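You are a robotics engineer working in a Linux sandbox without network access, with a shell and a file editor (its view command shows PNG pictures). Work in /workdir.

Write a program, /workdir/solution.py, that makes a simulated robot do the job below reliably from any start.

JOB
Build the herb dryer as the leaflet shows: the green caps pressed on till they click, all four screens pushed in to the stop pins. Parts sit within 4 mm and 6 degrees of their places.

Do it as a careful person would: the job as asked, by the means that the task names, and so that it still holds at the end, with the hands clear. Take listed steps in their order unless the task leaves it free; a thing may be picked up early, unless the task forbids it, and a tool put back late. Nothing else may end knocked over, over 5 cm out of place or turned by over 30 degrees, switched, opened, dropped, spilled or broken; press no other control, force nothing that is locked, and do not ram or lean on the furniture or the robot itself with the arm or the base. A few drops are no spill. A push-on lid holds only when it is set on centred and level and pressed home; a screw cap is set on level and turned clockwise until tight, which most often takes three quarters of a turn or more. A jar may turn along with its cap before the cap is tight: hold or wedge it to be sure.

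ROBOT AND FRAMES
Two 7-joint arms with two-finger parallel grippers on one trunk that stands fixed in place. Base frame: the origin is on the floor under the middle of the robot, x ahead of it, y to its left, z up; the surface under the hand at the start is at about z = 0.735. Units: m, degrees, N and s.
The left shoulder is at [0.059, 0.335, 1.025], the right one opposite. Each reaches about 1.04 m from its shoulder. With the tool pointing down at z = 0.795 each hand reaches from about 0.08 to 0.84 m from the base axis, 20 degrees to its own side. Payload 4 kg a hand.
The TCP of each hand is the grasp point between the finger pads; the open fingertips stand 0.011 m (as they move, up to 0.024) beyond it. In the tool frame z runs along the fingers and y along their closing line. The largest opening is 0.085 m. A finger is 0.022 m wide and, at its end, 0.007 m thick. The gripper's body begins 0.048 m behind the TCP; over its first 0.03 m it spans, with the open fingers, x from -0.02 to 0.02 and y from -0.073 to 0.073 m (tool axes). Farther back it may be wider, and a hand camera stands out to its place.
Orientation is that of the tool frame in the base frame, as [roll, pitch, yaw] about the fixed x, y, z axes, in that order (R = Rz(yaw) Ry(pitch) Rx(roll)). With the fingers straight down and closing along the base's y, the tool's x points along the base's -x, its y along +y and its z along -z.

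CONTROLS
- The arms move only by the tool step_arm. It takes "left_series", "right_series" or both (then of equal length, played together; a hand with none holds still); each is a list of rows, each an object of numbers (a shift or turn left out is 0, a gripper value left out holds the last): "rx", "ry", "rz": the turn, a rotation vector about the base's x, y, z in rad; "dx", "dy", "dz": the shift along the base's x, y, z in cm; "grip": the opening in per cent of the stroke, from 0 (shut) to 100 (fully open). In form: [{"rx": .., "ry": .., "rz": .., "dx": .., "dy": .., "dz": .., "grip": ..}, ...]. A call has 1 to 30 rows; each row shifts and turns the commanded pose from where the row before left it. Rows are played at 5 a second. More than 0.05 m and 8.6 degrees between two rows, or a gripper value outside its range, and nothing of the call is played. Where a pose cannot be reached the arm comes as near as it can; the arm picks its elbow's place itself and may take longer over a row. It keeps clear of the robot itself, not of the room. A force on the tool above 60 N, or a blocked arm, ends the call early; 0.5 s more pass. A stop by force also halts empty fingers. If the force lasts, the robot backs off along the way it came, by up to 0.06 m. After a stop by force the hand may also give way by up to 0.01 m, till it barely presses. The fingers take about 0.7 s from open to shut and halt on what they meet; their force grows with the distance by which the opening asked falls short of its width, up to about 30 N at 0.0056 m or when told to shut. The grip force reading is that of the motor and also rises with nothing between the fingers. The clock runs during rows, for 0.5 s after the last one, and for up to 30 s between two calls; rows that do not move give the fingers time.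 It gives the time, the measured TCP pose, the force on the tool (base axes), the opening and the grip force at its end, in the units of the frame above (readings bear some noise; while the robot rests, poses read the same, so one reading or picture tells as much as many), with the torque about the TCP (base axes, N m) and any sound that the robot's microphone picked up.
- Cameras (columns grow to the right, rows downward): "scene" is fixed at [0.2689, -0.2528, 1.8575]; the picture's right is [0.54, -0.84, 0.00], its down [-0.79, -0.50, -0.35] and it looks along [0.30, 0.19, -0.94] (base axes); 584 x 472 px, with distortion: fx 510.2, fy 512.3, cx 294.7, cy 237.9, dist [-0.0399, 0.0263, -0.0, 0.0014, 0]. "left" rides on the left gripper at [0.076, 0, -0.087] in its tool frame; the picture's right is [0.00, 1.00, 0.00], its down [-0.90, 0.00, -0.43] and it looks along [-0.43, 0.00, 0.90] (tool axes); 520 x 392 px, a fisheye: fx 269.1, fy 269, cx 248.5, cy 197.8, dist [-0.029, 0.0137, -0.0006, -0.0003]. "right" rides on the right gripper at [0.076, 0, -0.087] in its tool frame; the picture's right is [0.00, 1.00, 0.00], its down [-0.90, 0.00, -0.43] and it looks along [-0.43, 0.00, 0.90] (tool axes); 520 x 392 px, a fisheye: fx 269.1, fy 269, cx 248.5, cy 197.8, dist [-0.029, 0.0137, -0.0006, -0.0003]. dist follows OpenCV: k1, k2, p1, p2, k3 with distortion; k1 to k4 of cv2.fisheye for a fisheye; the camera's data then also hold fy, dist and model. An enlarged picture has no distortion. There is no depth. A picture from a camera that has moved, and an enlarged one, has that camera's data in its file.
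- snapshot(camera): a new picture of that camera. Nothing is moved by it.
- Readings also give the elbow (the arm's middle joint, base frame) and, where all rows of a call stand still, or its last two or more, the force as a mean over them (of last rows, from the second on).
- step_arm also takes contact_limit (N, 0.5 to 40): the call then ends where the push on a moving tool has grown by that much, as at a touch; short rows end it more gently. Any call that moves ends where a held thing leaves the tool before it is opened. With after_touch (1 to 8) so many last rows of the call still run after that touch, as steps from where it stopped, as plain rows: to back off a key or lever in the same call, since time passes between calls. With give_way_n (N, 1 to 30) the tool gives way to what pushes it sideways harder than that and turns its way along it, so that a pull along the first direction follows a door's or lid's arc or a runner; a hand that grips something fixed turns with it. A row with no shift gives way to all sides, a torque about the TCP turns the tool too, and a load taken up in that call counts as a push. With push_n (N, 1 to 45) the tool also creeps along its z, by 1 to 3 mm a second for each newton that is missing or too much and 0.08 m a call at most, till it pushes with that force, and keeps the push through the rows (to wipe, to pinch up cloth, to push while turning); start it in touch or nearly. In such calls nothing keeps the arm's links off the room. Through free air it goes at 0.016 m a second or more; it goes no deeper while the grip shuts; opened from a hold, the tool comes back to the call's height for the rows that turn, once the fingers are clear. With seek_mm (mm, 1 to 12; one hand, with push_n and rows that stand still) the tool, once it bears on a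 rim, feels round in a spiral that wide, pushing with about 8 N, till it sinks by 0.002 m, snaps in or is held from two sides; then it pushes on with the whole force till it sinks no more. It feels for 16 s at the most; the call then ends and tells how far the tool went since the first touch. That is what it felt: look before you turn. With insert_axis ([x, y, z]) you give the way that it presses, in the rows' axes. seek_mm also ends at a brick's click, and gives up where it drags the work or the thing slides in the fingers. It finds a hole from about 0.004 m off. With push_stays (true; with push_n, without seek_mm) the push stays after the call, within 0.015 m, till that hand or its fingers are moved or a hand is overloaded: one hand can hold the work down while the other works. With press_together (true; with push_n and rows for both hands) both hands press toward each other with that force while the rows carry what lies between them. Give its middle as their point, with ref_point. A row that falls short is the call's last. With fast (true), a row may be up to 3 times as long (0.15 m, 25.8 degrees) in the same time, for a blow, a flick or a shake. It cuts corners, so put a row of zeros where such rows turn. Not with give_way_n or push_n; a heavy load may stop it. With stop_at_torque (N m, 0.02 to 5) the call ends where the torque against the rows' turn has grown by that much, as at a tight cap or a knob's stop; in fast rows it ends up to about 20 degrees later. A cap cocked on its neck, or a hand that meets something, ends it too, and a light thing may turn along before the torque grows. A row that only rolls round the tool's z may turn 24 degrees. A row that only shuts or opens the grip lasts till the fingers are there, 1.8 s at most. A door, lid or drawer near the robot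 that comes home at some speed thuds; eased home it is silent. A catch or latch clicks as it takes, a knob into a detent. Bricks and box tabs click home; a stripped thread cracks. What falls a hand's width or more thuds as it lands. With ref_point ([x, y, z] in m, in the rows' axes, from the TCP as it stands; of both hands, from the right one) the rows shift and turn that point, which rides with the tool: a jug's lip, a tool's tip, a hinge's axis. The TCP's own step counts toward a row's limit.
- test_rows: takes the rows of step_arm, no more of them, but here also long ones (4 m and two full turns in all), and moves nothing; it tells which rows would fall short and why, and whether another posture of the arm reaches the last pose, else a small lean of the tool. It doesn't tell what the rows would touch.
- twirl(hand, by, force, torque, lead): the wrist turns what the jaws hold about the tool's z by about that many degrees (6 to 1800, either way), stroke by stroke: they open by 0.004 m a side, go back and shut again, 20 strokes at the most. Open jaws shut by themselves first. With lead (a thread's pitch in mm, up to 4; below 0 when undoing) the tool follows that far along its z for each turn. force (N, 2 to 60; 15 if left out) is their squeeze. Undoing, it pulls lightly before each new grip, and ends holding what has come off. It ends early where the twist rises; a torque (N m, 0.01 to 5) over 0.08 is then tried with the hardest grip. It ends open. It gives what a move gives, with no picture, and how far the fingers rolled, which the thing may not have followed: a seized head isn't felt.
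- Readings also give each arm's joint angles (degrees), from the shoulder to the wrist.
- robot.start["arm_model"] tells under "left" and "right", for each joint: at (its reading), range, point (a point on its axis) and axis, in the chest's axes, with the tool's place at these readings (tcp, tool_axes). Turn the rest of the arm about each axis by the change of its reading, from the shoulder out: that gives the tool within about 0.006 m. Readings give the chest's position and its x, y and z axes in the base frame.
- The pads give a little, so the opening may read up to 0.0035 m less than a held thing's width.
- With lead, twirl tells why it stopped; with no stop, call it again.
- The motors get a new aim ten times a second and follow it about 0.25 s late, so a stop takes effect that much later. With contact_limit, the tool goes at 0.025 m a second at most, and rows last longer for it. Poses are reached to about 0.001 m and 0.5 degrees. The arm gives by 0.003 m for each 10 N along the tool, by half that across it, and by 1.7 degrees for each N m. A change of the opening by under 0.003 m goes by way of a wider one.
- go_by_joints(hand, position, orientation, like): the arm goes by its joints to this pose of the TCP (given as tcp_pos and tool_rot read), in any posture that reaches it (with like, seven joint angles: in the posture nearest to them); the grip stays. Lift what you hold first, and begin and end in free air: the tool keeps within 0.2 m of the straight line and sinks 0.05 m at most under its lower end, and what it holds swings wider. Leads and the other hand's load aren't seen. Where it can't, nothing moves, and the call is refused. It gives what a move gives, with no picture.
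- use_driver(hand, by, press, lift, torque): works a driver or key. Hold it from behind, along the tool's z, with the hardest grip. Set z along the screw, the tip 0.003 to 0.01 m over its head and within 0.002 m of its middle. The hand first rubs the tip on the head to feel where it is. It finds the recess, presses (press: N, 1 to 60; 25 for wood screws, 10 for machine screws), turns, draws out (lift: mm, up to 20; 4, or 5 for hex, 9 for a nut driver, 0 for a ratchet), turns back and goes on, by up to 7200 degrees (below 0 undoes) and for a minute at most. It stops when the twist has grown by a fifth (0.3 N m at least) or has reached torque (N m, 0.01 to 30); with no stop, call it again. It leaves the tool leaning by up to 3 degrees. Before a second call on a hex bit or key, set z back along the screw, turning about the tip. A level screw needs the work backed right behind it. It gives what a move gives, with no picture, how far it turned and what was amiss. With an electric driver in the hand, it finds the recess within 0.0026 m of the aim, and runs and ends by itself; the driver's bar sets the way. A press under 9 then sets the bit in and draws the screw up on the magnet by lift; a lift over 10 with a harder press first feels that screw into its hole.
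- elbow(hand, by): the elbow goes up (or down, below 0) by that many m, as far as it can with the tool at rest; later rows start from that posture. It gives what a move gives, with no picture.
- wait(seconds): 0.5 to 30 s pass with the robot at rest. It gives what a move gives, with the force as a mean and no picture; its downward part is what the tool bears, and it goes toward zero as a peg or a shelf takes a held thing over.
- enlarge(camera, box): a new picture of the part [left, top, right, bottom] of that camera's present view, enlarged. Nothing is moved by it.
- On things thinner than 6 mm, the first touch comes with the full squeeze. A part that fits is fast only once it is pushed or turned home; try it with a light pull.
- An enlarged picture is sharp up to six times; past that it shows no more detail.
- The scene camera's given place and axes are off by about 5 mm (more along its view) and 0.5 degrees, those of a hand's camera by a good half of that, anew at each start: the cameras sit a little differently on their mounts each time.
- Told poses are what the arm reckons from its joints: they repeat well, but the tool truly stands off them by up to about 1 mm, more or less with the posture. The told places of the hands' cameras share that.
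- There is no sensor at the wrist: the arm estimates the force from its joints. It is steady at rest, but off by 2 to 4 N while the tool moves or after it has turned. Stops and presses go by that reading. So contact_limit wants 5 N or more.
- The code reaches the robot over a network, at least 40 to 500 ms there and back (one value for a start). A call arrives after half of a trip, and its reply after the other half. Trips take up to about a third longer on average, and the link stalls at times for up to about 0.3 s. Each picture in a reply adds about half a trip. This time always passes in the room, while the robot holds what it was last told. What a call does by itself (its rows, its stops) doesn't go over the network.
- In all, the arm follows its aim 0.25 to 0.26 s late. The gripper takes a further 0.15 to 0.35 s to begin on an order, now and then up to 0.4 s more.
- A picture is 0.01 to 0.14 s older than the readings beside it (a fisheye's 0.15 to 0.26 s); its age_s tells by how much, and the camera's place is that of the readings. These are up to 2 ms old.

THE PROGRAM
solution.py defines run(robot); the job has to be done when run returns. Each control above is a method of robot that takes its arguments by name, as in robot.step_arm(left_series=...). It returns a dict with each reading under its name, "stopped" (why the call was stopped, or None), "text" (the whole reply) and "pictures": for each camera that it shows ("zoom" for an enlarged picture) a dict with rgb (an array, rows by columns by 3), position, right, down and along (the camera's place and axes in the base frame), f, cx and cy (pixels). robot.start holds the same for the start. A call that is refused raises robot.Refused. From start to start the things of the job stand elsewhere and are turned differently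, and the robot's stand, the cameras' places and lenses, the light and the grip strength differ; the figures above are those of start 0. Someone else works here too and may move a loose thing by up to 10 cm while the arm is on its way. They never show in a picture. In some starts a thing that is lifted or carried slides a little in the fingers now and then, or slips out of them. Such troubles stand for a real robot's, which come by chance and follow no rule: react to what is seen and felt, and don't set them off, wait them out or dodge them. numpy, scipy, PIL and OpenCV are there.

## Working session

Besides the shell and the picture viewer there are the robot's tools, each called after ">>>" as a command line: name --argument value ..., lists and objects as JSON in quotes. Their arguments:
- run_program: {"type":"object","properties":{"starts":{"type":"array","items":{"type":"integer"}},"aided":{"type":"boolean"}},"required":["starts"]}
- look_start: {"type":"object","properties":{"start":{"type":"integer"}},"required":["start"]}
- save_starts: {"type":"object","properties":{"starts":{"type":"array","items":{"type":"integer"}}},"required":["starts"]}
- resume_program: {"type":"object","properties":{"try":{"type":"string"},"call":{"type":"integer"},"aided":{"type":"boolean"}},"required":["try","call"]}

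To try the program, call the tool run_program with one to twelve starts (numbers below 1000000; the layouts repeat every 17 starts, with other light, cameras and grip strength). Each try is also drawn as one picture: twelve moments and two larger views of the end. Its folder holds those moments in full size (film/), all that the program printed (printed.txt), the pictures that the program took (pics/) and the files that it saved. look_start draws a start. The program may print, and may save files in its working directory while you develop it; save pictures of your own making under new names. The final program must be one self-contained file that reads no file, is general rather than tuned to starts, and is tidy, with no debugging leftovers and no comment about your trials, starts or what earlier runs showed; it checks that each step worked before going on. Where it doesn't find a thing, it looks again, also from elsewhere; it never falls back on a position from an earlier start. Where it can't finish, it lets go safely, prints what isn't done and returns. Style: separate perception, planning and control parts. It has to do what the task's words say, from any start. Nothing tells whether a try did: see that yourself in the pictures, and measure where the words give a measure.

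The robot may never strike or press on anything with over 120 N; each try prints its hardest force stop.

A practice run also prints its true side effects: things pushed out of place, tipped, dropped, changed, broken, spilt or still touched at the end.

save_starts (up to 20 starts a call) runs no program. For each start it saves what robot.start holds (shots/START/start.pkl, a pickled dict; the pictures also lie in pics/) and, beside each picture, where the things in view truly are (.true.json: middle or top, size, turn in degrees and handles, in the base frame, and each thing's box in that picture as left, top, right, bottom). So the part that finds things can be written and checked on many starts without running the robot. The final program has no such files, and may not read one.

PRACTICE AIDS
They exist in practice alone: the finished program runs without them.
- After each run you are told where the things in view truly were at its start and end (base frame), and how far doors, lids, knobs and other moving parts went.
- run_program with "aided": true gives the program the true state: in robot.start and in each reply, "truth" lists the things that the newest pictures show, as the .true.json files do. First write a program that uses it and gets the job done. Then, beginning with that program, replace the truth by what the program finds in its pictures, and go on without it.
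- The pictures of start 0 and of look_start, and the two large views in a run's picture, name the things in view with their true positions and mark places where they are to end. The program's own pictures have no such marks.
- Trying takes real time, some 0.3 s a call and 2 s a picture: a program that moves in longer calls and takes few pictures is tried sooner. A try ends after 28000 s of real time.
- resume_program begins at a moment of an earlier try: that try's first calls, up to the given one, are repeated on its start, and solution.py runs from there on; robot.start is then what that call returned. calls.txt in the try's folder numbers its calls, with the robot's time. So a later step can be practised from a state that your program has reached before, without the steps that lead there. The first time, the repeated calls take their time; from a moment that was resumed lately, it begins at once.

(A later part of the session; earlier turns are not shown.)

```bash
        return [Gate((22.3 - 7 * frame.side) * MM, [(0, 0.081 * frame.side, -0.006)], [frame.part])
                for frame in self.frames]

    def seat(self):
        right, left = (frame.point(self.x, 170.7) for frame in self.frames)
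        return shift(*(right + left) / 2) @ turn("z", heading(left - right) - 90)

    def held_at(self, distance):
        pose = self.before_seat(distance)
        if distance < 8 * MM:
            return pose @ shift(y=-(inv(self.base.pose) @ pose)[1, 3])
        frame = self.frames[0 if distance > 23 * MM else 1]
        x, y, _ = apply(inv(pose), frame.point(self.x, 185))
        return pose @ shift(x, y - 0.081 * frame.side) @ turn("x", 5)

    def resting_pose(self, part):
        pose = Body(RAIL, self.seat()).nearest_twin(part.pose)
        return shift(*pose[:2, 3], self.seat()[2, 3]) @ turn("z", heading(pose[:, 1]) - 90)


class CapStep(Step):
    shape, standoff, probe = CAP, 24 * MM, 5 * MM

    def __init__(self, name, base, frame, rail):
        super().__init__(name, base)
        self.frame, self.rail = frame, rail

    @property
    def guides(self):
        return [self.frame.part, self.rail.part]

    def gates(self):
        return [Gate(10.3 * MM, [(0, 0, -0.009)], [self.frame.part])]

    def seat(self):
        return shift(*self.frame.point(self.rail.x, 185.7))


class PinStep(Step):
    shape, standoff, mark, slack = PIN, 10 * MM, (0, 0, 0.183), (5, 5, 4)

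    def __init__(self, name, base, rail, side):
        super().__init__(name, base)
        self.rail, self.side = rail, side

    @property
    def guides(self):
        return [self.rail.part]

    def holes(self):
        lower = apply(self.base.pose, (0.048, 0.035 * self.side, 0))
        return lower, apply(self.rail.part.pose, (0, 0.035 * self.side, 0.006))

    @property
    def direction(self):
        lower, upper = self.holes()
        return unit(upper - lower)

    def gates(self):
        return [Gate(175 * MM, [(0, 0, 0)], self.guides), Gate(16.3 * MM, [(0, 0, 0)], [self.base])]

    def seat(self):
        return along(self.holes()[1], self.direction) @ shift(z=-0.175)


class ScreenStep(Step):
    """A screen is carried in just above its runners and let down on them near the pins."""

    shape, standoff, probe = SCREEN, 10 * MM, 25 * MM

    def __init__(self, name, base, frames, height):
        super().__init__(name, base)
        self.frames, self.height = frames, height

    @property
    def guides(self):
        return [frame.part for frame in self.frames]

    @property
    def direction(self):
        return -self.base.pose[:3, 0]

    def gates(self):
        return [Gate(105 * MM, [(0.05, y, 0.016) for y in (-0.065, 0.065)], self.guides)]

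    def seat(self):
        middle = np.mean([frame.point(0, self.height) for frame in self.frames], axis=0)
        _, y, z = apply(inv(self.base.pose), middle)
        return self.base.pose @ shift(-5 * MM, y, z)

    def held_at(self, distance):
        return shift(z=(3 if distance > 10 * MM else 0.5) * MM) @ self.before_seat(distance)


def assembly_steps(base):
    """The steps in the order of the leaflet."""
    sides = {"right": -1, "left": 1}
    frames = [FrameStep(f"{name} side frame", base, side) for name, side in sides.items()]
    rails = [RailStep(f"{name} rail", base, frames, x)
             for name, x in (("rear", 48.2), ("front", -48.2))]
    caps = [CapStep(f"{name} cap of the {rail.name}", base, frame, rail)
            for rail in rails for name, frame in zip(sides, frames)]
    pins = [PinStep(f"{name} stop pin", base, rails[0], side) for name, side in sides.items()]
    screens = [ScreenStep(f"screen {number}", base, frames, height)
               for number, height in enumerate(RUNNER_TOPS, 1)]
    return frames + rails + caps + pins + screens
EOF
python3 - <<'EOF'
from ed import edit
edit('src/h_job.py',
'''        self.parked = set()
''','''        self.arms[0].other, self.arms[1].other = reversed(self.arms)
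        self.parked = set()
''',
'''                    self.survey([Body(step.shape, shift(*distance * step.direction) @ step.seat())
                                 for distance in (0, *step.gates)])
''','''                    distances = [0] + [gate.distance for gate in step.gates()]
                    self.survey([Body(step.shape, step.before_seat(d)) for d in distances])
''',
('    def park(self','    def arm_for'),'''    def swing(self, arm, goal):
        """Takes the arm to a posture by a free path; by another one if the robot refuses it."""
        for tries_left in reversed(range(4)):
            try:
                for posture in self.planner.route(arm, goal):
                    arm.swing_to(posture)
                return
            except Refusal:
                if not tries_left or arm.kinematics.is_refused(goal):
                    raise

    def park(self, arm):
        if arm not in self.parked:
            self.swing(arm, self.planner.parking[arm])
            self.parked.add(arm)

    def travel(self, arm, goal):
        self.park(arm.other)
        self.parked.discard(arm)
        self.swing(arm, goal)

''',
('    def look_closely','    def refit'),'''    def look_closely(self, part, points, views, wish, slant):
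        """One more close view of a part, unlike the earlier ones, at about that slant to `wish`."""
        arm = self.arm_for(part.middle)

        def dislike(directions, _):
            return (np.abs(angle_between(directions, wish) - slant) / 15
                    + unlike(views, part.middle, 1.2 * slant + 10)(directions))

        distance = 0.18 + 0.8 * part.shape.radius
        self.travel(arm, self.planner.viewpoint(arm, points, distance, dislike, part))
        return [*views, *arm.close_views(points)]

    def inspect_loose(self, part):
        views = []
        for _ in range(2):
            views = self.look_closely(part, part.surface, views, UP, 22)
        found = self.place.measure_loose(part, views)
        if found and part.shape is CAP and abs(part.pose[2, 2]) < 0.8:
            if mouth_evidence(part, views, self.place.bodies(part)) < 0.5:
                end = -np.sign(part.pose[0, 2]) * part.pose[:3, 2]
                views = self.look_closely(part, part.surface, views, end + 0.8 * UP, 0)
                found = self.place.measure_loose(part, views)
        if not found:
            raise Setback(f"the {part.shape.name} is not where it was")

    def inspect(self, part, step):
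        """Measures a part that is not yet fitted, in the dryer or wherever it lies."""
        if step.is_entered(part):
            views, wish = [], step.direction + 0.6 * UP
            for _ in range(3):
                views = self.look_closely(part, self.with_margin(part), views, wish, 40)
            if self.measure_entered(part, step, [[view] for view in views]):
                return
        self.inspect_loose(part)

    @staticmethod
    def with_margin(part):
        return np.vstack([part.surface, ring(*part.middle - 0.01 * UP, 0.035, 8)])

    def measure_entered(self, part, step, outlooks, hands=()):
        """Measures a part against its guides. Tells whether two outlooks or more show both."""
        mark = apply(part.pose, step.mark)
        trims = self.place.line_up(outlooks, step.guides, mark, list(hands))
        outlooks = [views for views, trim in zip(outlooks, trims) if trim is not None]
        return len(outlooks) > 1 and self.refit(part, sum(outlooks, []), leeway(2, 1), mark, hands)

''',
('    def refit','    def choose_part'),'''    def refit(self, body, views, spread, centre, hands=()):
        """Corrects a body's pose from new views, if it shows in them."""
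        others = [*hands, *self.place.bodies(body)]
        fit = fit_body(body, views, others, spread, shift(*centre))
        found = is_recognised(Body(body.shape, fit.pose), fit.support, views, others)
        if found:
            body.pose = fit.pose
        return found

    def measure_load(self, arm, views):
        """Finds how the part sits between the pads, where it may have slid or turned."""
        others = [arm.body, *self.place.bodies(arm.load)]
        near, far = (fit_body(arm.load, views, others, spread, arm.pose)
                     for spread in (leeway((1.5, 1, 1.5), (0.5, 1.5, 0.5)),
                                    leeway((7, 1, 7), (1, 9, 1))))
        fit = far if far.support > near.support + 0.08 else near
        if fit.support < 0.4:
            raise Setback(f"the {arm.load.shape.name} does not sit in the fingers as it should")
        arm.load.pose = fit.pose

    # ---- handling

    def fit_part(self, step):
        """Moves a part, as often as it takes, till it is seen to sit in its place."""
        part, clicks = self.choose_part(step), self.clicks()
        for _ in range(6):
            self.inspect(part, step)
            if step.is_seated(part) or self.advance(part, step):
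                if part.shape is CAP and self.clicks() == clicks:
                    self.press_home(part, step)
                part.pose, step.part = step.resting_pose(part), part
                self.place.loose.remove(part)
                self.place.fitted.append(part)
                return
            clicks = self.clicks()
        raise Setback(f"the {part.shape.name} does not come to sit in its place")

    def clicks(self):
        return sum(arm.clicks for arm in self.arms)

    def advance(self, part, step):
        """Makes one move with a part toward its seat. Tells whether it is seen to be there."""
        if step.is_entered(part):
            source = Station(self.planner, part, part.pose, -step.offset(part))
            move = self.planner.transfer(source, source, self.planner.holds(part.shape))
            if move is None:
                raise Setback(f"no hand gets at the {part.shape.name}")
            self.pick(part, move, np.zeros(3))
            return self.insert(move.arm, step, move.pick)
        upright = part.shape in IN_HOLDERS and part.pose[2, 2] > 0.9
        source = Station(self.planner, part, part.pose, UP * (0.07 if upright else 0.045))
        goal = Station(self.planner, part, step.seat(), step.way)
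        move = self.planner.next_transfer(part, source, goal)
        self.pick(part, move, source.way)
        self.travel(move.arm, move.place.away)
        if move.station is goal:
            return self.insert(move.arm, step, move.place)
        self.lay_down(move.arm, move.place)
        return False

''',
('    @staticmethod\n    def way_out','\n\ndef run('),'''    def pick(self, part, move, way):
        arm = move.arm
        part.pose = move.pick.pose
        self.park(arm.other)
        arm.set_gap(move.pick.opening)
        self.travel(arm, move.pick.outside)
        if not self.refit(part, arm.close_views(part.surface), Workplace.FLAT, part.middle):
            raise Setback(f"the {part.shape.name} is not where it was")
        tool = part.pose @ move.grasp.pose
        if not (arm.feel_to(tool @ shift(z=-0.6 * APPROACH), pace=6 * MM)
                and arm.feel_to(tool, pace=4 * MM)):
            arm.slide_to(tool @ shift(z=-APPROACH))
            raise Setback(f"the hand met something on its way to the {part.shape.name}")
        arm.grab(part, move.grasp.width)
        arm.slide_to(shift(*way) @ tool, pace=6 * MM)
        self.measure_load(arm, arm.close_views(part.surface))

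    def lay_down(self, arm, reach):
        self.measure_load(arm, arm.close_views(arm.load.surface))
        arm.feel_to(arm.tool_for(reach.pose))
        arm.let_go(reach.opening)

    def free_hands(self):
        """Lays down what a hand still holds, or lets it go as low over the board as may be."""
        for arm, height in itertools.product(self.arms, (0, 0.008, 0.02, 0.04, 0.065)):
            if part := arm.load:
                grasp = Grasp(part.shape, inv(part.pose) @ arm.pose, arm.gap)
                reaches = [stage.reach(arm, grasp, arm.joints)
                           for stage in self.planner.stages(part, height)]
                if reach := min(filter(None, reaches), key=lambda one: one.cost, default=None):
                    self.travel(arm, reach.away)
                    arm.feel_to(arm.tool_for(reach.pose))
                    arm.let_go(reach.opening)
        if any(arm.load for arm in self.arms):
            raise Setback("there is no place to lay a part down")

    # ---- fitting

    def post_watcher(self, arm, step, reach):
        """Has the other hand look at the gates from aside. Gives the arms that watch them."""
        points = np.vstack([step.surroundings(gate, 6 * MM) for gate in step.gates()])
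        ray = apply(arm.pose @ CAMERA, np.zeros(3)) - points.mean(0)

        def dislike(directions, _):
            return np.maximum(np.abs(angle_between(directions, ray) - 90) - 20, 0) / 6

        try:
            posture = self.planner.viewpoint(arm.other, points, 0.25, dislike, arm.load,
                                             [reach.outside, reach.inside, reach.away])
            self.parked.discard(arm.other)
            self.swing(arm.other, posture)
        except Setback:
            return [arm]
        return [arm, arm.other]

    def sight(self, watchers, step, gate, line_up=True):
        """Measures the held part and what it goes into, in the same pictures."""
        arm, near = watchers[0], step.surroundings(gate, 14 * MM)
        outlooks = [one.close_views(np.vstack([arm.load.surface, near]), near) for one in watchers]
        if line_up:
            opening = apply(step.held_at(gate.distance), gate.lead).mean(0)
            trims = self.place.line_up(outlooks, gate.guides, opening, [arm.body])
            for one, trim in zip(watchers, trims):
                one.trim = one.trim if trim is None else trim @ one.trim
        self.measure_load(arm, sum((views for one, views in zip(watchers, outlooks)
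                                    if one is arm or one.trim is not LEVEL), []))

    def pass_gate(self, watchers, step, gate):
        """Lines the held part up before an opening and puts it in a little."""
        arm = watchers[0]
        for nudge in self.NUDGES:
            for _ in range(3):
                self.sight(watchers, step, gate)
                waiting = step.held_at(gate.distance + step.standoff)
                if arm.load.is_near(waiting, 3, 1.5):
                    break
                arm.feel_to(arm.tool_for(waiting))
            aside = shift(*np.array(nudge) * MM)
            arm.feel_to(arm.tool_for(aside @ step.held_at(gate.distance + 3 * MM)), pace=4 * MM)
            before = arm.pose
            inside = aside @ step.held_at(gate.distance - step.probe)
            arm.feel_to(arm.tool_for(inside), pace=step.probe / 5)
            self.sight(watchers, step, gate, line_up=False)
            if step.distance_left(arm.load, gate) < gate.distance - 0.55 * step.probe:
                return
            arm.slide_to(shift(*(step.standoff - 3 * MM) * step.direction) @ before, pace=4 * MM)
        raise Setback(f"the {step.shape.name} does not go in")

    def insert(self, arm, step, reach):
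        """Takes the held part through its gates and leaves it. Tells whether it is seen seated."""
        part, start = arm.load, arm.pose
        try:
            watchers = self.post_watcher(arm, step, reach)
            ahead = [gate for gate in step.gates()
                     if step.distance_left(part, gate) > gate.distance - 3 * MM]
            for number, gate in enumerate(ahead):
                if number:
                    arm.feel_to(arm.tool_for(step.held_at(gate.distance + step.standoff)), 5 * MM)
                self.pass_gate(watchers, step, gate)
            arm.feel_to(arm.tool_for(step.held_at(4 * MM)), pace=4 * MM)
            arm.feel_to(arm.tool_for(step.held_at(-3 * MM)), pace=MM)
        except Setback:
            back = (start[:3, 3] - arm.pose[:3, 3]) @ step.direction
            arm.feel_to(shift(*back * step.direction) @ arm.pose, limit=15)
            raise
        arm.let_go(reach.opening)
        outlooks = [one.close_views(self.with_margin(part)) for one in watchers]
        return self.measure_entered(part, step, outlooks, [arm.body]) and step.is_seated(part)

    def press_home(self, cap, step):
        """Presses on a cap with the shut fingers till it clicks, and sees that it is down."""
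        station = Station(self.planner, cap, shift(*cap.middle), 0.03 * UP)
        holds = [(arm, press, 0) for arm in self.arms for press in presses()]
        move, clicks = self.planner.transfer(station, station, holds), self.clicks()
        if move is None:
            raise Setback("no hand can press on the cap")
        arm, tool = move.arm, move.pick.pose @ move.grasp.pose
        self.travel(arm, move.pick.away)
        arm.set_gap(0)
        for force in self.CAP_FORCES:
            if self.clicks() == clicks:
                arm.slide_to(shift(z=3 * MM) @ tool, pace=5 * MM)
                arm.slide_to(shift(z=-force * MM) @ tool, limit=force, pace=1.5 * MM)
        arm.slide_to(shift(*station.way) @ tool)
        if self.clicks() == clicks:
            self.inspect(cap, step)
            if not step.is_seated(cap):
                raise Setback("the cap neither clicked nor went down")
''',
"    ATTEMPTS = 5\n","    ATTEMPTS = 5\n    CAP_FORCES = (22, 35)\n")
edit('fake.py',"def ins(s,arm,step): REAL['ins'](s,arm,step);arm.slide_to(s.tool_for(arm,step.seat()))",
"""def ins(s,arm,step,reach): p=arm.load;REAL['ins'](s,arm,step,reach);p.pose=step.seat();return True
    def pw(s,arm,step,reach):
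        w=REAL['pw'](s,arm,step,reach);c=np.vstack([step.surroundings(g,0.006) for g in step.gates()]);e=[(a.pose@CAMERA)[:3,3] for a in w]
        hid=np.any([b.hides(c,e[-1]) for b in s.place.bodies(arm.load)+[arm.body]],axis=0).mean()
        out[-1]+=f"|{angle_between(e[0]-c.mean(0),e[-1]-c.mean(0)):.0f}"+(f"h{hid:.1f}" if hid>0.25 else '');return w
    Job.post_watcher=pw""","ins=Job.insert)","ins=Job.insert,pw=Job.post_watcher)",
"return {'pictures':{camera:s.pic(camera)}}","return {'text':'','pictures':{camera:s.pic(camera)}}","return {'pictures':{'zoom'","return {'text':'','pictures':{'zoom'",
"o=next(a for a in s.arms if a is not arm).joints","o=[arm.other.joints]","if time.time()-t>5 or len(r)>3","if time.time()-t>15","{m.grasp.area},c","{m.grasp.span:.0f},c")
edit('t10.py',"way=(st.gates[0]+0.018)*st.direction","way=st.way")
EOF
./par.sh fake.py 2 3 0 8
```

```text
2 clock 1307 pics 245 swings 258 cpu 117 fra:r15v>15v,29,c6|68 fra:l15v>15v,29,c6|59 rai:l30v>30v,15,c12|107 rai:l30>0,16,c13|79 cap:r15v>15v,12,c9|34 cap:l15v>15v,12,c8|109 cap:r15v>15v,12,c7|42 cap:l0>0,12,c7|83 pin:r30v>30v,8,c12|59 pin:l30v>30v,8,c11|59 scr:r30v>30v,18,c9|79 scr:l45^>45^,19,c8|74 scr:l15^>15^,19,c7|80 scr:r30^>30^,18,c10|72 The herb dryer is built.
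3 clock 1388 pics 251 swings 274 cpu 178 fra:r1>0,26,c5|70 fra:l1>0,26,c4|79 rai:r15v>15v,17,c6|52 rai:r15v>15v,17,c5|52 cap:r0>0,11,c7|96 cap:l15v>15v,12,c9|82 cap:r0>0,12,c6|64 cap:l15v>15v,12,c7|81 pin:r15v>15v,9,c9|82 pin:l15v>15v,9,c10(16s)|76 scr:l30v>30v,18,c12|79 scr:l30^>30^,18,c11|72 scr:r15^>15^,19,c9|70 scr:r15v>15v,19,c7*(19s) [route 3 15s] scr:l30^>30^,18,c8|72 The herb dryer is built.
0 clock 1372 pics 255 swings 269 cpu 142 fra:r1>0,26,c5|81 fra:l1>0,26,c6|81 rai:r15v>15v,16,c10|94 rai:r15v>15v,17,c5|94 cap:l30v>30v,9,c13|98 cap:l15v>15v,12,c8|95 cap:r0>0,12,c6|47 cap:r30v>60^,6,c11*(11s) cap:r0>90^,11,c11|56 pin:r30v>30v,8,c10|59 pin:l30v>30v,8,c11|84 scr:l30v>30v,18,c10 [route 2 16s]|79 scr:r15^>15^,17,c9|85h0.5 scr:r30^>30^,18,c7|72 scr:r30^>30^,18,c8|72 The herb dryer is built.
8 clock 1425 pics 248 swings 283 cpu 237 fra:r1>0,26,c5|79 fra:l15v>15v,29,c5 
  ROUTE right load None room [0.05   0.0395] armroom [0.06   0.0421] [[69.0, -14.0, 99.0, 96.0, 14.0, 82.0, 118.0], [82.0, 62.0, 11.0, 81.0, 51.0, 79.0, 70.0]] ['[ 299.99 -573.99 1079.98] [180.   0.  90.]', '[417.21  38.93 852.  ] [-128.31   51.45 -158.44]']
|0 rai:r0>0,17,c7|65 rai:l0>0,17,c12|67 cap:r15v>15v,12,c10|34 cap:l15v>15v,12,c7(12s)|71 cap:l15v>15v,12,c10|95 cap:r15>15,16,c5*(8s) [route 3 20s] cap:l15v>75^,12,c10|82 pin:r15v>15v,9,c8|82 pin:l30v>30v,8,c10(20s)|74 scr:l30v>30v,18,c10 [route 4 17s]|79 scr:r15^>15^,17,c12|85h0.5 scr:r15^>15^,19,c9|85h0.5 scr:r15v>15v,19,c5*(12s) scr:l45^>45^,19,c8|74 The herb dryer is built.
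```

```bash
cd /workdir && ls && wc -l src/*.py devlog.py && cat build.sh && cat devlog.py
```

```text
D.npy
__pycache__
ana.py
build.sh
dev.py
devlog.py
e1.py
e2.py
e3.py
e4.py
ed.py
fake.py
lg.py
mont.py
par.sh
pics
rep.py
runs
shots
sm.sh
solution.py
src
start0
state.py
t1.py
t10.py
t11.py
t12.py
t13.py
t2.py
t3.py
t4.py
t5.py
t6.py
t7.py
t8.py
t9.py
tt.py
xlib.py
   385 src/a_geometry.py
   209 src/b_fit.py
   295 src/c_find.py
    91 src/d_kin.py
   367 src/e_plan.py
   149 src/f_arm.py
   218 src/g_steps.py
   402 src/h_job.py
    74 devlog.py
  2190 total
#!/bin/bash
cd /workdir
if [ "$1" = final ]; then cat src/*.py > solution.py; else
(cat src/*.py; echo; echo "DEV_MAX=${1:-99}"; echo "DEV_WRAPS=[n for n in 'pick lay_down pass_gate insert confirm free_hands press_home push_home final_check'.split() if hasattr(Job,n)]"; cat devlog.py $2) > solution.py; fi
python3 -m py_compile solution.py && wc -l solution.py


# ---------------- development logging (not part of the final program)
import pickle as _pickle, time as _time, traceback as _tb
_LOG = open("log.txt", "w"); _FITS = open("fits.pkl", "wb"); _S = dict(n=0, clock=0.0, fit=0, quiet=0, truth={})
def _log(*a): print(f"[{_S['n']} {_S['clock']:.0f}s]", *a, file=_LOG, flush=True)
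def _r(v, k=1): return "(" + " ".join(f"{x:.{k}f}" for x in v) + ")"
def _pp(T): return _r(T[:3, 3] * 1000) + _r(Rotation.from_matrix(T[:3, :3]).as_euler("xyz", degrees=True))
def _tw(t): return _r(t[:3] * 1000) + _r(np.degrees(t[3:]))
class _Proxy:
    def __init__(s, robot): s._r = robot; s.start = robot.start; s.Refused = robot.Refused
    def __getattr__(s, name):
        def call(**kw):
            try: r = getattr(s._r, name)(**kw)
            except s.Refused as e:
                _S['n'] += 1; _log("REFUSED", name, e); raise
            _S['n'] += 1; _S['clock'] = r.get('clock', _S['clock'])
            for k, p in (r.get('pictures') or {}).items(): p['tag'] = f"{_S['n']:03d}_{k}"
            for t in r.get('truth') or []:
                key = (t['name'], tuple(t['centre']), t.get('yaw'), t.get('tilt'))
                if key not in _S['truth']: _S['truth'][key] = 1; _log("  truth", *key)
            if name in ('snapshot', 'enlarge'): return r
            h = kw.get('hand') or ('left' if 'left_series' in kw else 'right')
            extra = [x[:150] for x in r['text'].split('\n') if x and not x.startswith(('left_', 'right_', 'chest', 'clock', 'left joints', 'right joints', 'truth'))]
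            rows = kw.get(h + '_series')
            what = f"rows{len(rows)}" + _r([10 * sum(x.get(k, 0) for x in rows) for k in ('dx', 'dy', 'dz')]) + (f" grip{rows[-1]['grip']:.0f}" if 'grip' in rows[-1] else '') + ''.join(f" {k}={v}" for k, v in kw.items() if 'series' not in k) if rows else name
            if name != 'wait' or extra: _log("  >", h[0], what, _r(np.array(r[h + '_tcp_pos']) * 1000), 'F' + _r(r[h + '_contact_force'], 0), f"gap{r[h + '_finger_gap'] * 1000:.1f}", *extra)
            return r
        return call
_vinit = View.__init__
def _view_init(s, picture, *a): _vinit(s, picture, *a); s.tag = picture.get('tag'); s.meta = {k: picture.get(k) for k in ('f', 'cx', 'cy', 'dist', 'model')}
View.__init__ = _view_init
def _dumpv(views): return [(v.tag, v.meta, v.pose, v.hand.pose, v.hand.shape.boxes[4, 1, 0] * 2, v.board_tint) for v in views]
_fit_body = fit_body
def fit_body(body, views, others, spread, frame=None):
    f = _fit_body(body, views, others, spread, frame); _S['fit'] += 1
    _pickle.dump(dict(id=_S['fit'], call=_S['n'], shape=body.shape.name, pose=body.pose, views=_dumpv(views), others=[(o.shape.name, o.pose) for o in others], spread=spread, frame=frame, out=f.pose, support=f.support), _FITS); _FITS.flush()
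    mid = shift(*body.shape.middle)
    _log("    fit" if _S['quiet'] else "  fit", f"#{_S['fit']}", body.shape.name, f"s{f.support:.2f}", _pp(f.pose), 'd' + _tw(step_between(body.pose @ mid, f.pose @ mid)))
    return f
def _wrap(cls, name, after=None, quiet=False, before=None):
    real = getattr(cls, name)
    def f(s, *a, **k):
        _log(name.upper(), before(s, *a) if before else ''); _S['quiet'] += quiet
        try: r = real(s, *a, **k)
        except Setback as e:
            if not hasattr(e, 'told'): e.told = 1; _log("SETBACK in", name, e)
            raise
        finally: _S['quiet'] -= quiet
        if after: _log(name.upper(), '->', after(s, r, *a))
        return r
    setattr(cls, name, f)
def _desc(s, m, part, src, goal):
    t = lambda T: f"{angle_between(T[:3, 2], -UP):.0f}{'^' if T[2, 0] > 0.05 else 'v' if T[2, 0] < -0.05 else ''}/{heading(T[:, 0] if abs(T[2, 0]) < .9 else T[:, 2]):.0f}"
    return f"{m.arm.hand} {t(m.pick.pose @ m.grasp.pose)}>{t(m.place.pose @ m.grasp.pose)} area{m.grasp.area} cost{m.cost:.1f} {_pp(m.grasp.pose)}" + ('' if m.station is goal else ' STAGE ' + _pp(m.place.pose))
_wrap(Job, 'calibrate', lambda s, r, arm: f"{arm.hand} mount {_tw(to_twist(arm.mount))} base {_pp(r)}", True)
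_wrap(Job, 'survey', lambda s, r, *a: f"missing {[m.name for m in s.place.missing()]} leaflet {s.place.leaflet and _pp(s.place.leaflet.pose)} " + ' '.join(b.shape.name.split()[-1] + _r(b.middle * 1000, 0) for b in s.place.loose), True)
_wrap(Job, 'fit_part', before=lambda s, step: f"===== {step.name}")
_wrap(Job, 'inspect', lambda s, r, p, st: _pp(p.pose) + (f" ENTERED seated={st.is_seated(p)} off" + _r(st.offset(p) * 1000) + _r(np.degrees(step_between(p.nearest_twin(st.seat()), p.pose)[3:])) if st.is_entered(p) else ''), True)
_free = Job.free_hands
def _count(s):
    _S['setbacks'] = _S.get('setbacks', 0) + 1
    if _S['setbacks'] > DEV_MAX: raise RuntimeError('too many setbacks')
    _free(s)
Job.free_hands = _count
_wrap(Planner, 'next_transfer', _desc)
for _n in DEV_WRAPS: _wrap(Job, _n)
_run = run
def run(robot):
    for h in HANDS: robot.start['pictures'][h]['tag'] = '000_' + h
    t = _time.time()
    try: _run(_Proxy(robot))
    except Exception: _log("CRASH", _tb.format_exc()); print(_tb.format_exc()[-700:])
    print(f"calls {_S['n']} clock {_S['clock']:.0f} real {_time.time() - t:.0f} cpu {_time.process_time():.0f}")
```

```bash
cd /workdir && cat src/h_job.py
```

```text
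def unlike(views, target, degrees):
    """A penalty for directions that lie within so many degrees of an earlier view."""
    return lambda directions: sum(
        np.maximum(degrees - angle_between(directions, view.eye - target), 0) / 3 for view in views)


class Job:
    ATTEMPTS = 5
    CAP_FORCES = (22, 35)
    LOOKOUTS = [(-0.03, 0.13), (-0.03, 0.44), (-0.03, -0.13), (-0.03, -0.44)]
    FURTHER_LOOKOUTS = [(0.15, -0.3), (-0.16, -0.28), (0.12, 0.0), (0.15, 0.3), (-0.16, 0.28)]
    NUDGES = [(0, 0), (0, 0), (0, 0.5), (0, -0.5), (0.8, 0), (-0.8, 0), (0, 1), (0, -1)]

    def __init__(self, robot):
        self.arms = [Arm(robot, hand) for hand in HANDS]
        self.arms[0].other, self.arms[1].other = reversed(self.arms)
        self.parked = set()
        self.place = self.planner = None
        self.steps, self.tried_spots = [], []

    def run(self):
        self.set_base(self.find_base())
        poses = {arm: self.calibrate(arm) for arm in self.arms}
        self.set_base(stepped(poses[self.arms[0]], step_between(*poses.values()) / 2))
        for arm, pose in poses.items():
            arm.bias = shift(*self.place.base.pose[:3, 3] - pose[:3, 3])
        self.steps = assembly_steps(self.place.base)
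        self.survey([])
        for step in self.steps:
            self.complete(step)

    def complete(self, step):
        self.tried_spots = []
        for attempt in range(self.ATTEMPTS):
            try:
                if attempt:
                    self.free_hands()
                    distances = [0] + [gate.distance for gate in step.gates()]
                    self.survey([Body(step.shape, step.before_seat(d)) for d in distances])
                return self.fit_part(step)
            except Setback as setback:
                print(f"{step.name}: {setback}")
        raise Setback(f"the {step.name} could not be fitted")

    def stand_clear(self):
        """Empties the hands and takes them away from the work."""
        for action in [self.free_hands] + [functools.partial(self.park, arm) for arm in self.arms]:
            try:
                if self.planner:
                    action()
            except Setback as setback:
                print(f"While standing clear: {setback}")

    # ---- getting about

    def swing(self, arm, goal):
        """Takes the arm to a posture by a free path; by another one if the robot refuses it."""
        for tries_left in reversed(range(4)):
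            try:
                for posture in self.planner.route(arm, goal):
                    arm.swing_to(posture)
                return
            except Refusal:
                if not tries_left or arm.kinematics.is_refused(goal):
                    raise

    def park(self, arm):
        if arm not in self.parked:
            self.swing(arm, self.planner.parking[arm])
            self.parked.add(arm)

    def travel(self, arm, goal):
        self.park(arm.other)
        self.parked.discard(arm)
        self.swing(arm, goal)

    def arm_for(self, point):
        """The arm on the point's side; near the middle, the one that is already at work."""
        return min(self.arms, key=lambda arm: abs(arm.kinematics.shoulder[1] - point[1])
                   + 0.2 * (arm in self.parked))

    # ---- looking

    def set_base(self, pose):
        self.place = Workplace(pose)
        self.planner = Planner(self.place, self.arms)

    def find_base(self):
        for rise in range(3):
            for arm in self.arms:
                if rise:
                    arm.slide_to(shift(-0.05, 0, 0.05) @ arm.pose)
                view = arm.wide_view() if rise else arm.view_of(arm.first_picture)
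                if (pose := find_base(view, TABLE_HEIGHT)) is not None:
                    return pose
        raise Setback("the dryer's base is nowhere to be seen")

    def calibrate(self, arm):
        """Looks at the base from several sides to find how the camera sits on the hand."""
        base, views = self.place.base, []
        top = apply(base.pose, BASE.segments[:12, 0])

        def dislike(directions, tools):
            turns = [angle_between(tools[:, :3, 0], view.hand.pose[:3, 0]) for view in views]
            slant = (12, 38, 25, 38)[len(views) % 4]
            return (np.abs(angle_between(directions, UP) - slant) / 8
                    + unlike(views, base.middle, 35)(directions)
                    + sum(np.maximum(75 - turned, 0) / 12 for turned in turns))

        while len(views) < 7:
            self.travel(arm, self.planner.viewpoint(arm, top, 0.28, dislike, base))
            views += arm.close_views(top)
            if len(views) >= 4 and (found := calibrate_camera(base, views, self.place.bodies(base))):
                arm.mount, pose = found
                return pose
        raise Setback(f"the {arm.hand} camera does not show the base clearly")

    def survey(self, guesses):
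        """Looks over the table, from more places if need be, and finds all loose parts."""
        views = []
        for lookouts in (self.LOOKOUTS, self.FURTHER_LOOKOUTS):
            spots = apply(self.place.top_of(self.place.board), np.c_[lookouts, [0] * len(lookouts)])
            for spot in sorted(spots, key=lambda spot: self.arm_for(spot) in self.parked):
                views.append(self.overlook(self.arm_for(spot), spot))
            if not self.place.leaflet:
                self.place.find_leaflet(views)
            self.place.find_loose_parts(views, self.place.parts_in_holders() + guesses)
            if not self.place.missing():
                return

    def overlook(self, arm, spot):
        def dislike(directions, tools):
            return (angle_between(directions, np.array([-0.15, 0, 1])) / 8
                    + angle_between(tools[:, :3, 0], np.array([-1, 0, 0])) / 30)

        self.travel(arm, self.planner.viewpoint(arm, spot[None] + 0.2 * UP, 0.22, dislike))
        if arm.gap < 0.08:
            arm.set_gap(0.085)
        return arm.wide_view()

    def look_closely(self, part, points, views, wish, slant):
        """One more close view of a part, unlike the earlier ones, at about that slant to `wish`."""
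        arm = self.arm_for(part.middle)

        def dislike(directions, _):
            return (np.abs(angle_between(directions, wish) - slant) / 15
                    + unlike(views, part.middle, 1.2 * slant + 10)(directions))

        distance = 0.18 + 0.8 * part.shape.radius
        self.travel(arm, self.planner.viewpoint(arm, points, distance, dislike, part))
        return [*views, *arm.close_views(points)]

    def inspect_loose(self, part):
        views = []
        for _ in range(2):
            views = self.look_closely(part, part.surface, views, UP, 22)
        found = self.place.measure_loose(part, views)
        if found and part.shape is CAP and abs(part.pose[2, 2]) < 0.8:
            if mouth_evidence(part, views, self.place.bodies(part)) < 0.5:
                end = -np.sign(part.pose[0, 2]) * part.pose[:3, 2]
                views = self.look_closely(part, part.surface, views, end + 0.8 * UP, 0)
                found = self.place.measure_loose(part, views)
        if not found:
            raise Setback(f"the {part.shape.name} is not where it was")

    def inspect(self, part, step):
        """Measures a part that is not yet fitted, in the dryer or wherever it lies."""
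        if step.is_entered(part):
            views, wish = [], step.direction + 0.6 * UP
            for _ in range(3):
                views = self.look_closely(part, self.with_margin(part), views, wish, 40)
            if self.measure_entered(part, step, [[view] for view in views]):
                return
        self.inspect_loose(part)

    @staticmethod
    def with_margin(part):
        return np.vstack([part.surface, ring(*part.middle - 0.01 * UP, 0.035, 8)])

    def measure_entered(self, part, step, outlooks, hands=()):
        """Measures a part against its guides. Tells whether two outlooks or more show both."""
        mark = apply(part.pose, step.mark)
        trims = self.place.line_up(outlooks, step.guides, mark, list(hands))
        outlooks = [views for views, trim in zip(outlooks, trims) if trim is not None]
        return len(outlooks) > 1 and self.refit(part, sum(outlooks, []), leeway(2, 1), mark, hands)

    def refit(self, body, views, spread, centre, hands=()):
        """Corrects a body's pose from new views, if it shows in them."""
        others = [*hands, *self.place.bodies(body)]
        fit = fit_body(body, views, others, spread, shift(*centre))
        found = is_recognised(Body(body.shape, fit.pose), fit.support, views, others)
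        if found:
            body.pose = fit.pose
        return found

    def measure_load(self, arm, views):
        """Finds how the part sits between the pads, where it may have slid or turned."""
        others = [arm.body, *self.place.bodies(arm.load)]
        near, far = (fit_body(arm.load, views, others, spread, arm.pose)
                     for spread in (leeway((1.5, 1, 1.5), (0.5, 1.5, 0.5)),
                                    leeway((7, 1, 7), (1, 9, 1))))
        fit = far if far.support > near.support + 0.08 else near
        if fit.support < 0.4:
            raise Setback(f"the {arm.load.shape.name} does not sit in the fingers as it should")
        arm.load.pose = fit.pose

    # ---- handling

    def fit_part(self, step):
        """Moves a part, as often as it takes, till it is seen to sit in its place."""
        part, clicks = self.choose_part(step), self.clicks()
        for _ in range(6):
            self.inspect(part, step)
            if step.is_seated(part) or self.advance(part, step):
                if part.shape is CAP and self.clicks() == clicks:
                    self.press_home(part, step)
                part.pose, step.part = step.resting_pose(part), part
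                self.place.loose.remove(part)
                self.place.fitted.append(part)
                return
            clicks = self.clicks()
        raise Setback(f"the {part.shape.name} does not come to sit in its place")

    def clicks(self):
        return sum(arm.clicks for arm in self.arms)

    def advance(self, part, step):
        """Makes one move with a part toward its seat. Tells whether it is seen to be there."""
        if step.is_entered(part):
            source = Station(self.planner, part, part.pose, -step.offset(part))
            move = self.planner.transfer(source, source, self.planner.holds(part.shape))
            if move is None:
                raise Setback(f"no hand gets at the {part.shape.name}")
            self.pick(part, move, np.zeros(3))
            return self.insert(move.arm, step, move.pick)
        upright = part.shape in IN_HOLDERS and part.pose[2, 2] > 0.9
        source = Station(self.planner, part, part.pose, UP * (0.07 if upright else 0.045))
        goal = Station(self.planner, part, step.seat(), step.way)
        move = self.planner.next_transfer(part, source, goal)
        self.pick(part, move, source.way)
        self.travel(move.arm, move.place.away)
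        if move.station is goal:
            return self.insert(move.arm, step, move.place)
        self.lay_down(move.arm, move.place)
        return False

    def choose_part(self, step):
        """The part that is easiest to bring to the seat; those that gave trouble come last."""
        def effort(part):
            needed = step_between(part.pose, part.nearest_twin(step.seat()))
            tries = sum(norm(spot - part.middle) < 15 * MM for spot in self.tried_spots)
            return not step.is_entered(part), tries // 2, norm(needed[:3]) + 0.2 * norm(needed[3:])

        part = min((part for part in self.place.loose if part.shape is step.shape),
                   key=effort, default=None)
        if part is None:
            raise Setback(f"no {step.shape.name} is in sight")
        self.tried_spots.append(part.middle)
        return part

    def pick(self, part, move, way):
        arm = move.arm
        part.pose = move.pick.pose
        self.park(arm.other)
        arm.set_gap(move.pick.opening)
        self.travel(arm, move.pick.outside)
        if not self.refit(part, arm.close_views(part.surface), Workplace.FLAT, part.middle):
            raise Setback(f"the {part.shape.name} is not where it was")
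        tool = part.pose @ move.grasp.pose
        if not (arm.feel_to(tool @ shift(z=-0.6 * APPROACH), pace=6 * MM)
                and arm.feel_to(tool, pace=4 * MM)):
            arm.slide_to(tool @ shift(z=-APPROACH))
            raise Setback(f"the hand met something on its way to the {part.shape.name}")
        arm.grab(part, move.grasp.width)
        arm.slide_to(shift(*way) @ tool, pace=6 * MM)
        self.measure_load(arm, arm.close_views(part.surface))

    def lay_down(self, arm, reach):
        self.measure_load(arm, arm.close_views(arm.load.surface))
        arm.feel_to(arm.tool_for(reach.pose))
        arm.let_go(reach.opening)

    def free_hands(self):
        """Lays down what a hand still holds, or lets it go as low over the board as may be."""
        for arm, height in itertools.product(self.arms, (0, 0.008, 0.02, 0.04, 0.065)):
            if part := arm.load:
                grasp = Grasp(part.shape, inv(part.pose) @ arm.pose, arm.gap)
                reaches = [stage.reach(arm, grasp, arm.joints)
                           for stage in self.planner.stages(part, height)]
                if reach := min(filter(None, reaches), key=lambda one: one.cost, default=None):
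                    self.travel(arm, reach.away)
                    arm.feel_to(arm.tool_for(reach.pose))
                    arm.let_go(reach.opening)
        if any(arm.load for arm in self.arms):
            raise Setback("there is no place to lay a part down")

    # ---- fitting

    def post_watcher(self, arm, step, reach):
        """Has the other hand look at the gates from aside. Gives the arms that watch them."""
        points = np.vstack([step.surroundings(gate, 6 * MM) for gate in step.gates()])
        ray = apply(arm.pose @ CAMERA, np.zeros(3)) - points.mean(0)

        def dislike(directions, _):
            return np.maximum(np.abs(angle_between(directions, ray) - 90) - 20, 0) / 6

        try:
            posture = self.planner.viewpoint(arm.other, points, 0.25, dislike, arm.load,
                                             [reach.outside, reach.inside, reach.away])
            self.parked.discard(arm.other)
            self.swing(arm.other, posture)
        except Setback:
            return [arm]
        return [arm, arm.other]

    def sight(self, watchers, step, gate, line_up=True):
        """Measures the held part and what it goes into, in the same pictures."""
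        arm, near = watchers[0], step.surroundings(gate, 14 * MM)
        outlooks = [one.close_views(np.vstack([arm.load.surface, near]), near) for one in watchers]
        if line_up:
            opening = apply(step.held_at(gate.distance), gate.lead).mean(0)
            trims = self.place.line_up(outlooks, gate.guides, opening, [arm.body])
            for one, trim in zip(watchers, trims):
                one.trim = one.trim if trim is None else trim @ one.trim
        self.measure_load(arm, sum((views for one, views in zip(watchers, outlooks)
                                    if one is arm or one.trim is not LEVEL), []))

    def pass_gate(self, watchers, step, gate):
        """Lines the held part up before an opening and puts it in a little."""
        arm = watchers[0]
        for nudge in self.NUDGES:
            for _ in range(3):
                self.sight(watchers, step, gate)
                waiting = step.held_at(gate.distance + step.standoff)
                if arm.load.is_near(waiting, 3, 1.5):
                    break
                arm.feel_to(arm.tool_for(waiting))
            aside = shift(*np.array(nudge) * MM)
            arm.feel_to(arm.tool_for(aside @ step.held_at(gate.distance + 3 * MM)), pace=4 * MM)
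            before = arm.pose
            inside = aside @ step.held_at(gate.distance - step.probe)
            arm.feel_to(arm.tool_for(inside), pace=step.probe / 5)
            self.sight(watchers, step, gate, line_up=False)
            if step.distance_left(arm.load, gate) < gate.distance - 0.55 * step.probe:
                return
            arm.slide_to(shift(*(step.standoff - 3 * MM) * step.direction) @ before, pace=4 * MM)
        raise Setback(f"the {step.shape.name} does not go in")

    def insert(self, arm, step, reach):
        """Takes the held part through its gates and leaves it. Tells whether it is seen seated."""
        part, start = arm.load, arm.pose
        try:
            watchers = self.post_watcher(arm, step, reach)
            ahead = [gate for gate in step.gates()
                     if step.distance_left(part, gate) > gate.distance - 3 * MM]
            for number, gate in enumerate(ahead):
                if number:
                    arm.feel_to(arm.tool_for(step.held_at(gate.distance + step.standoff)), 5 * MM)
                self.pass_gate(watchers, step, gate)
            arm.feel_to(arm.tool_for(step.held_at(4 * MM)), pace=4 * MM)
            arm.feel_to(arm.tool_for(step.held_at(-3 * MM)), pace=MM)
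        except Setback:
            back = (start[:3, 3] - arm.pose[:3, 3]) @ step.direction
            arm.feel_to(shift(*back * step.direction) @ arm.pose, limit=15)
            raise
        arm.let_go(reach.opening)
        outlooks = [one.close_views(self.with_margin(part)) for one in watchers]
        return self.measure_entered(part, step, outlooks, [arm.body]) and step.is_seated(part)

    def press_home(self, cap, step):
        """Presses on a cap with the shut fingers till it clicks, and sees that it is down."""
        station = Station(self.planner, cap, shift(*cap.middle), 0.03 * UP)
        holds = [(arm, press, 0) for arm in self.arms for press in presses()]
        move, clicks = self.planner.transfer(station, station, holds), self.clicks()
        if move is None:
            raise Setback("no hand can press on the cap")
        arm, tool = move.arm, move.pick.pose @ move.grasp.pose
        self.travel(arm, move.pick.away)
        arm.set_gap(0)
        for force in self.CAP_FORCES:
            if self.clicks() == clicks:
                arm.slide_to(shift(z=3 * MM) @ tool, pace=5 * MM)
                arm.slide_to(shift(z=-force * MM) @ tool, limit=force, pace=1.5 * MM)
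        arm.slide_to(shift(*station.way) @ tool)
        if self.clicks() == clicks:
            self.inspect(cap, step)
            if not step.is_seated(cap):
                raise Setback("the cap neither clicked nor went down")


def run(robot):
    job = Job(robot)
    try:
        job.run()
        outcome = "The herb dryer is built."
    except Setback as setback:
        left = ", ".join(step.name for step in job.steps if step.part is None) or "everything"
        outcome = f"Stopped because {setback}. Not done: {left}."
    job.stand_clear()
    print(outcome)
```

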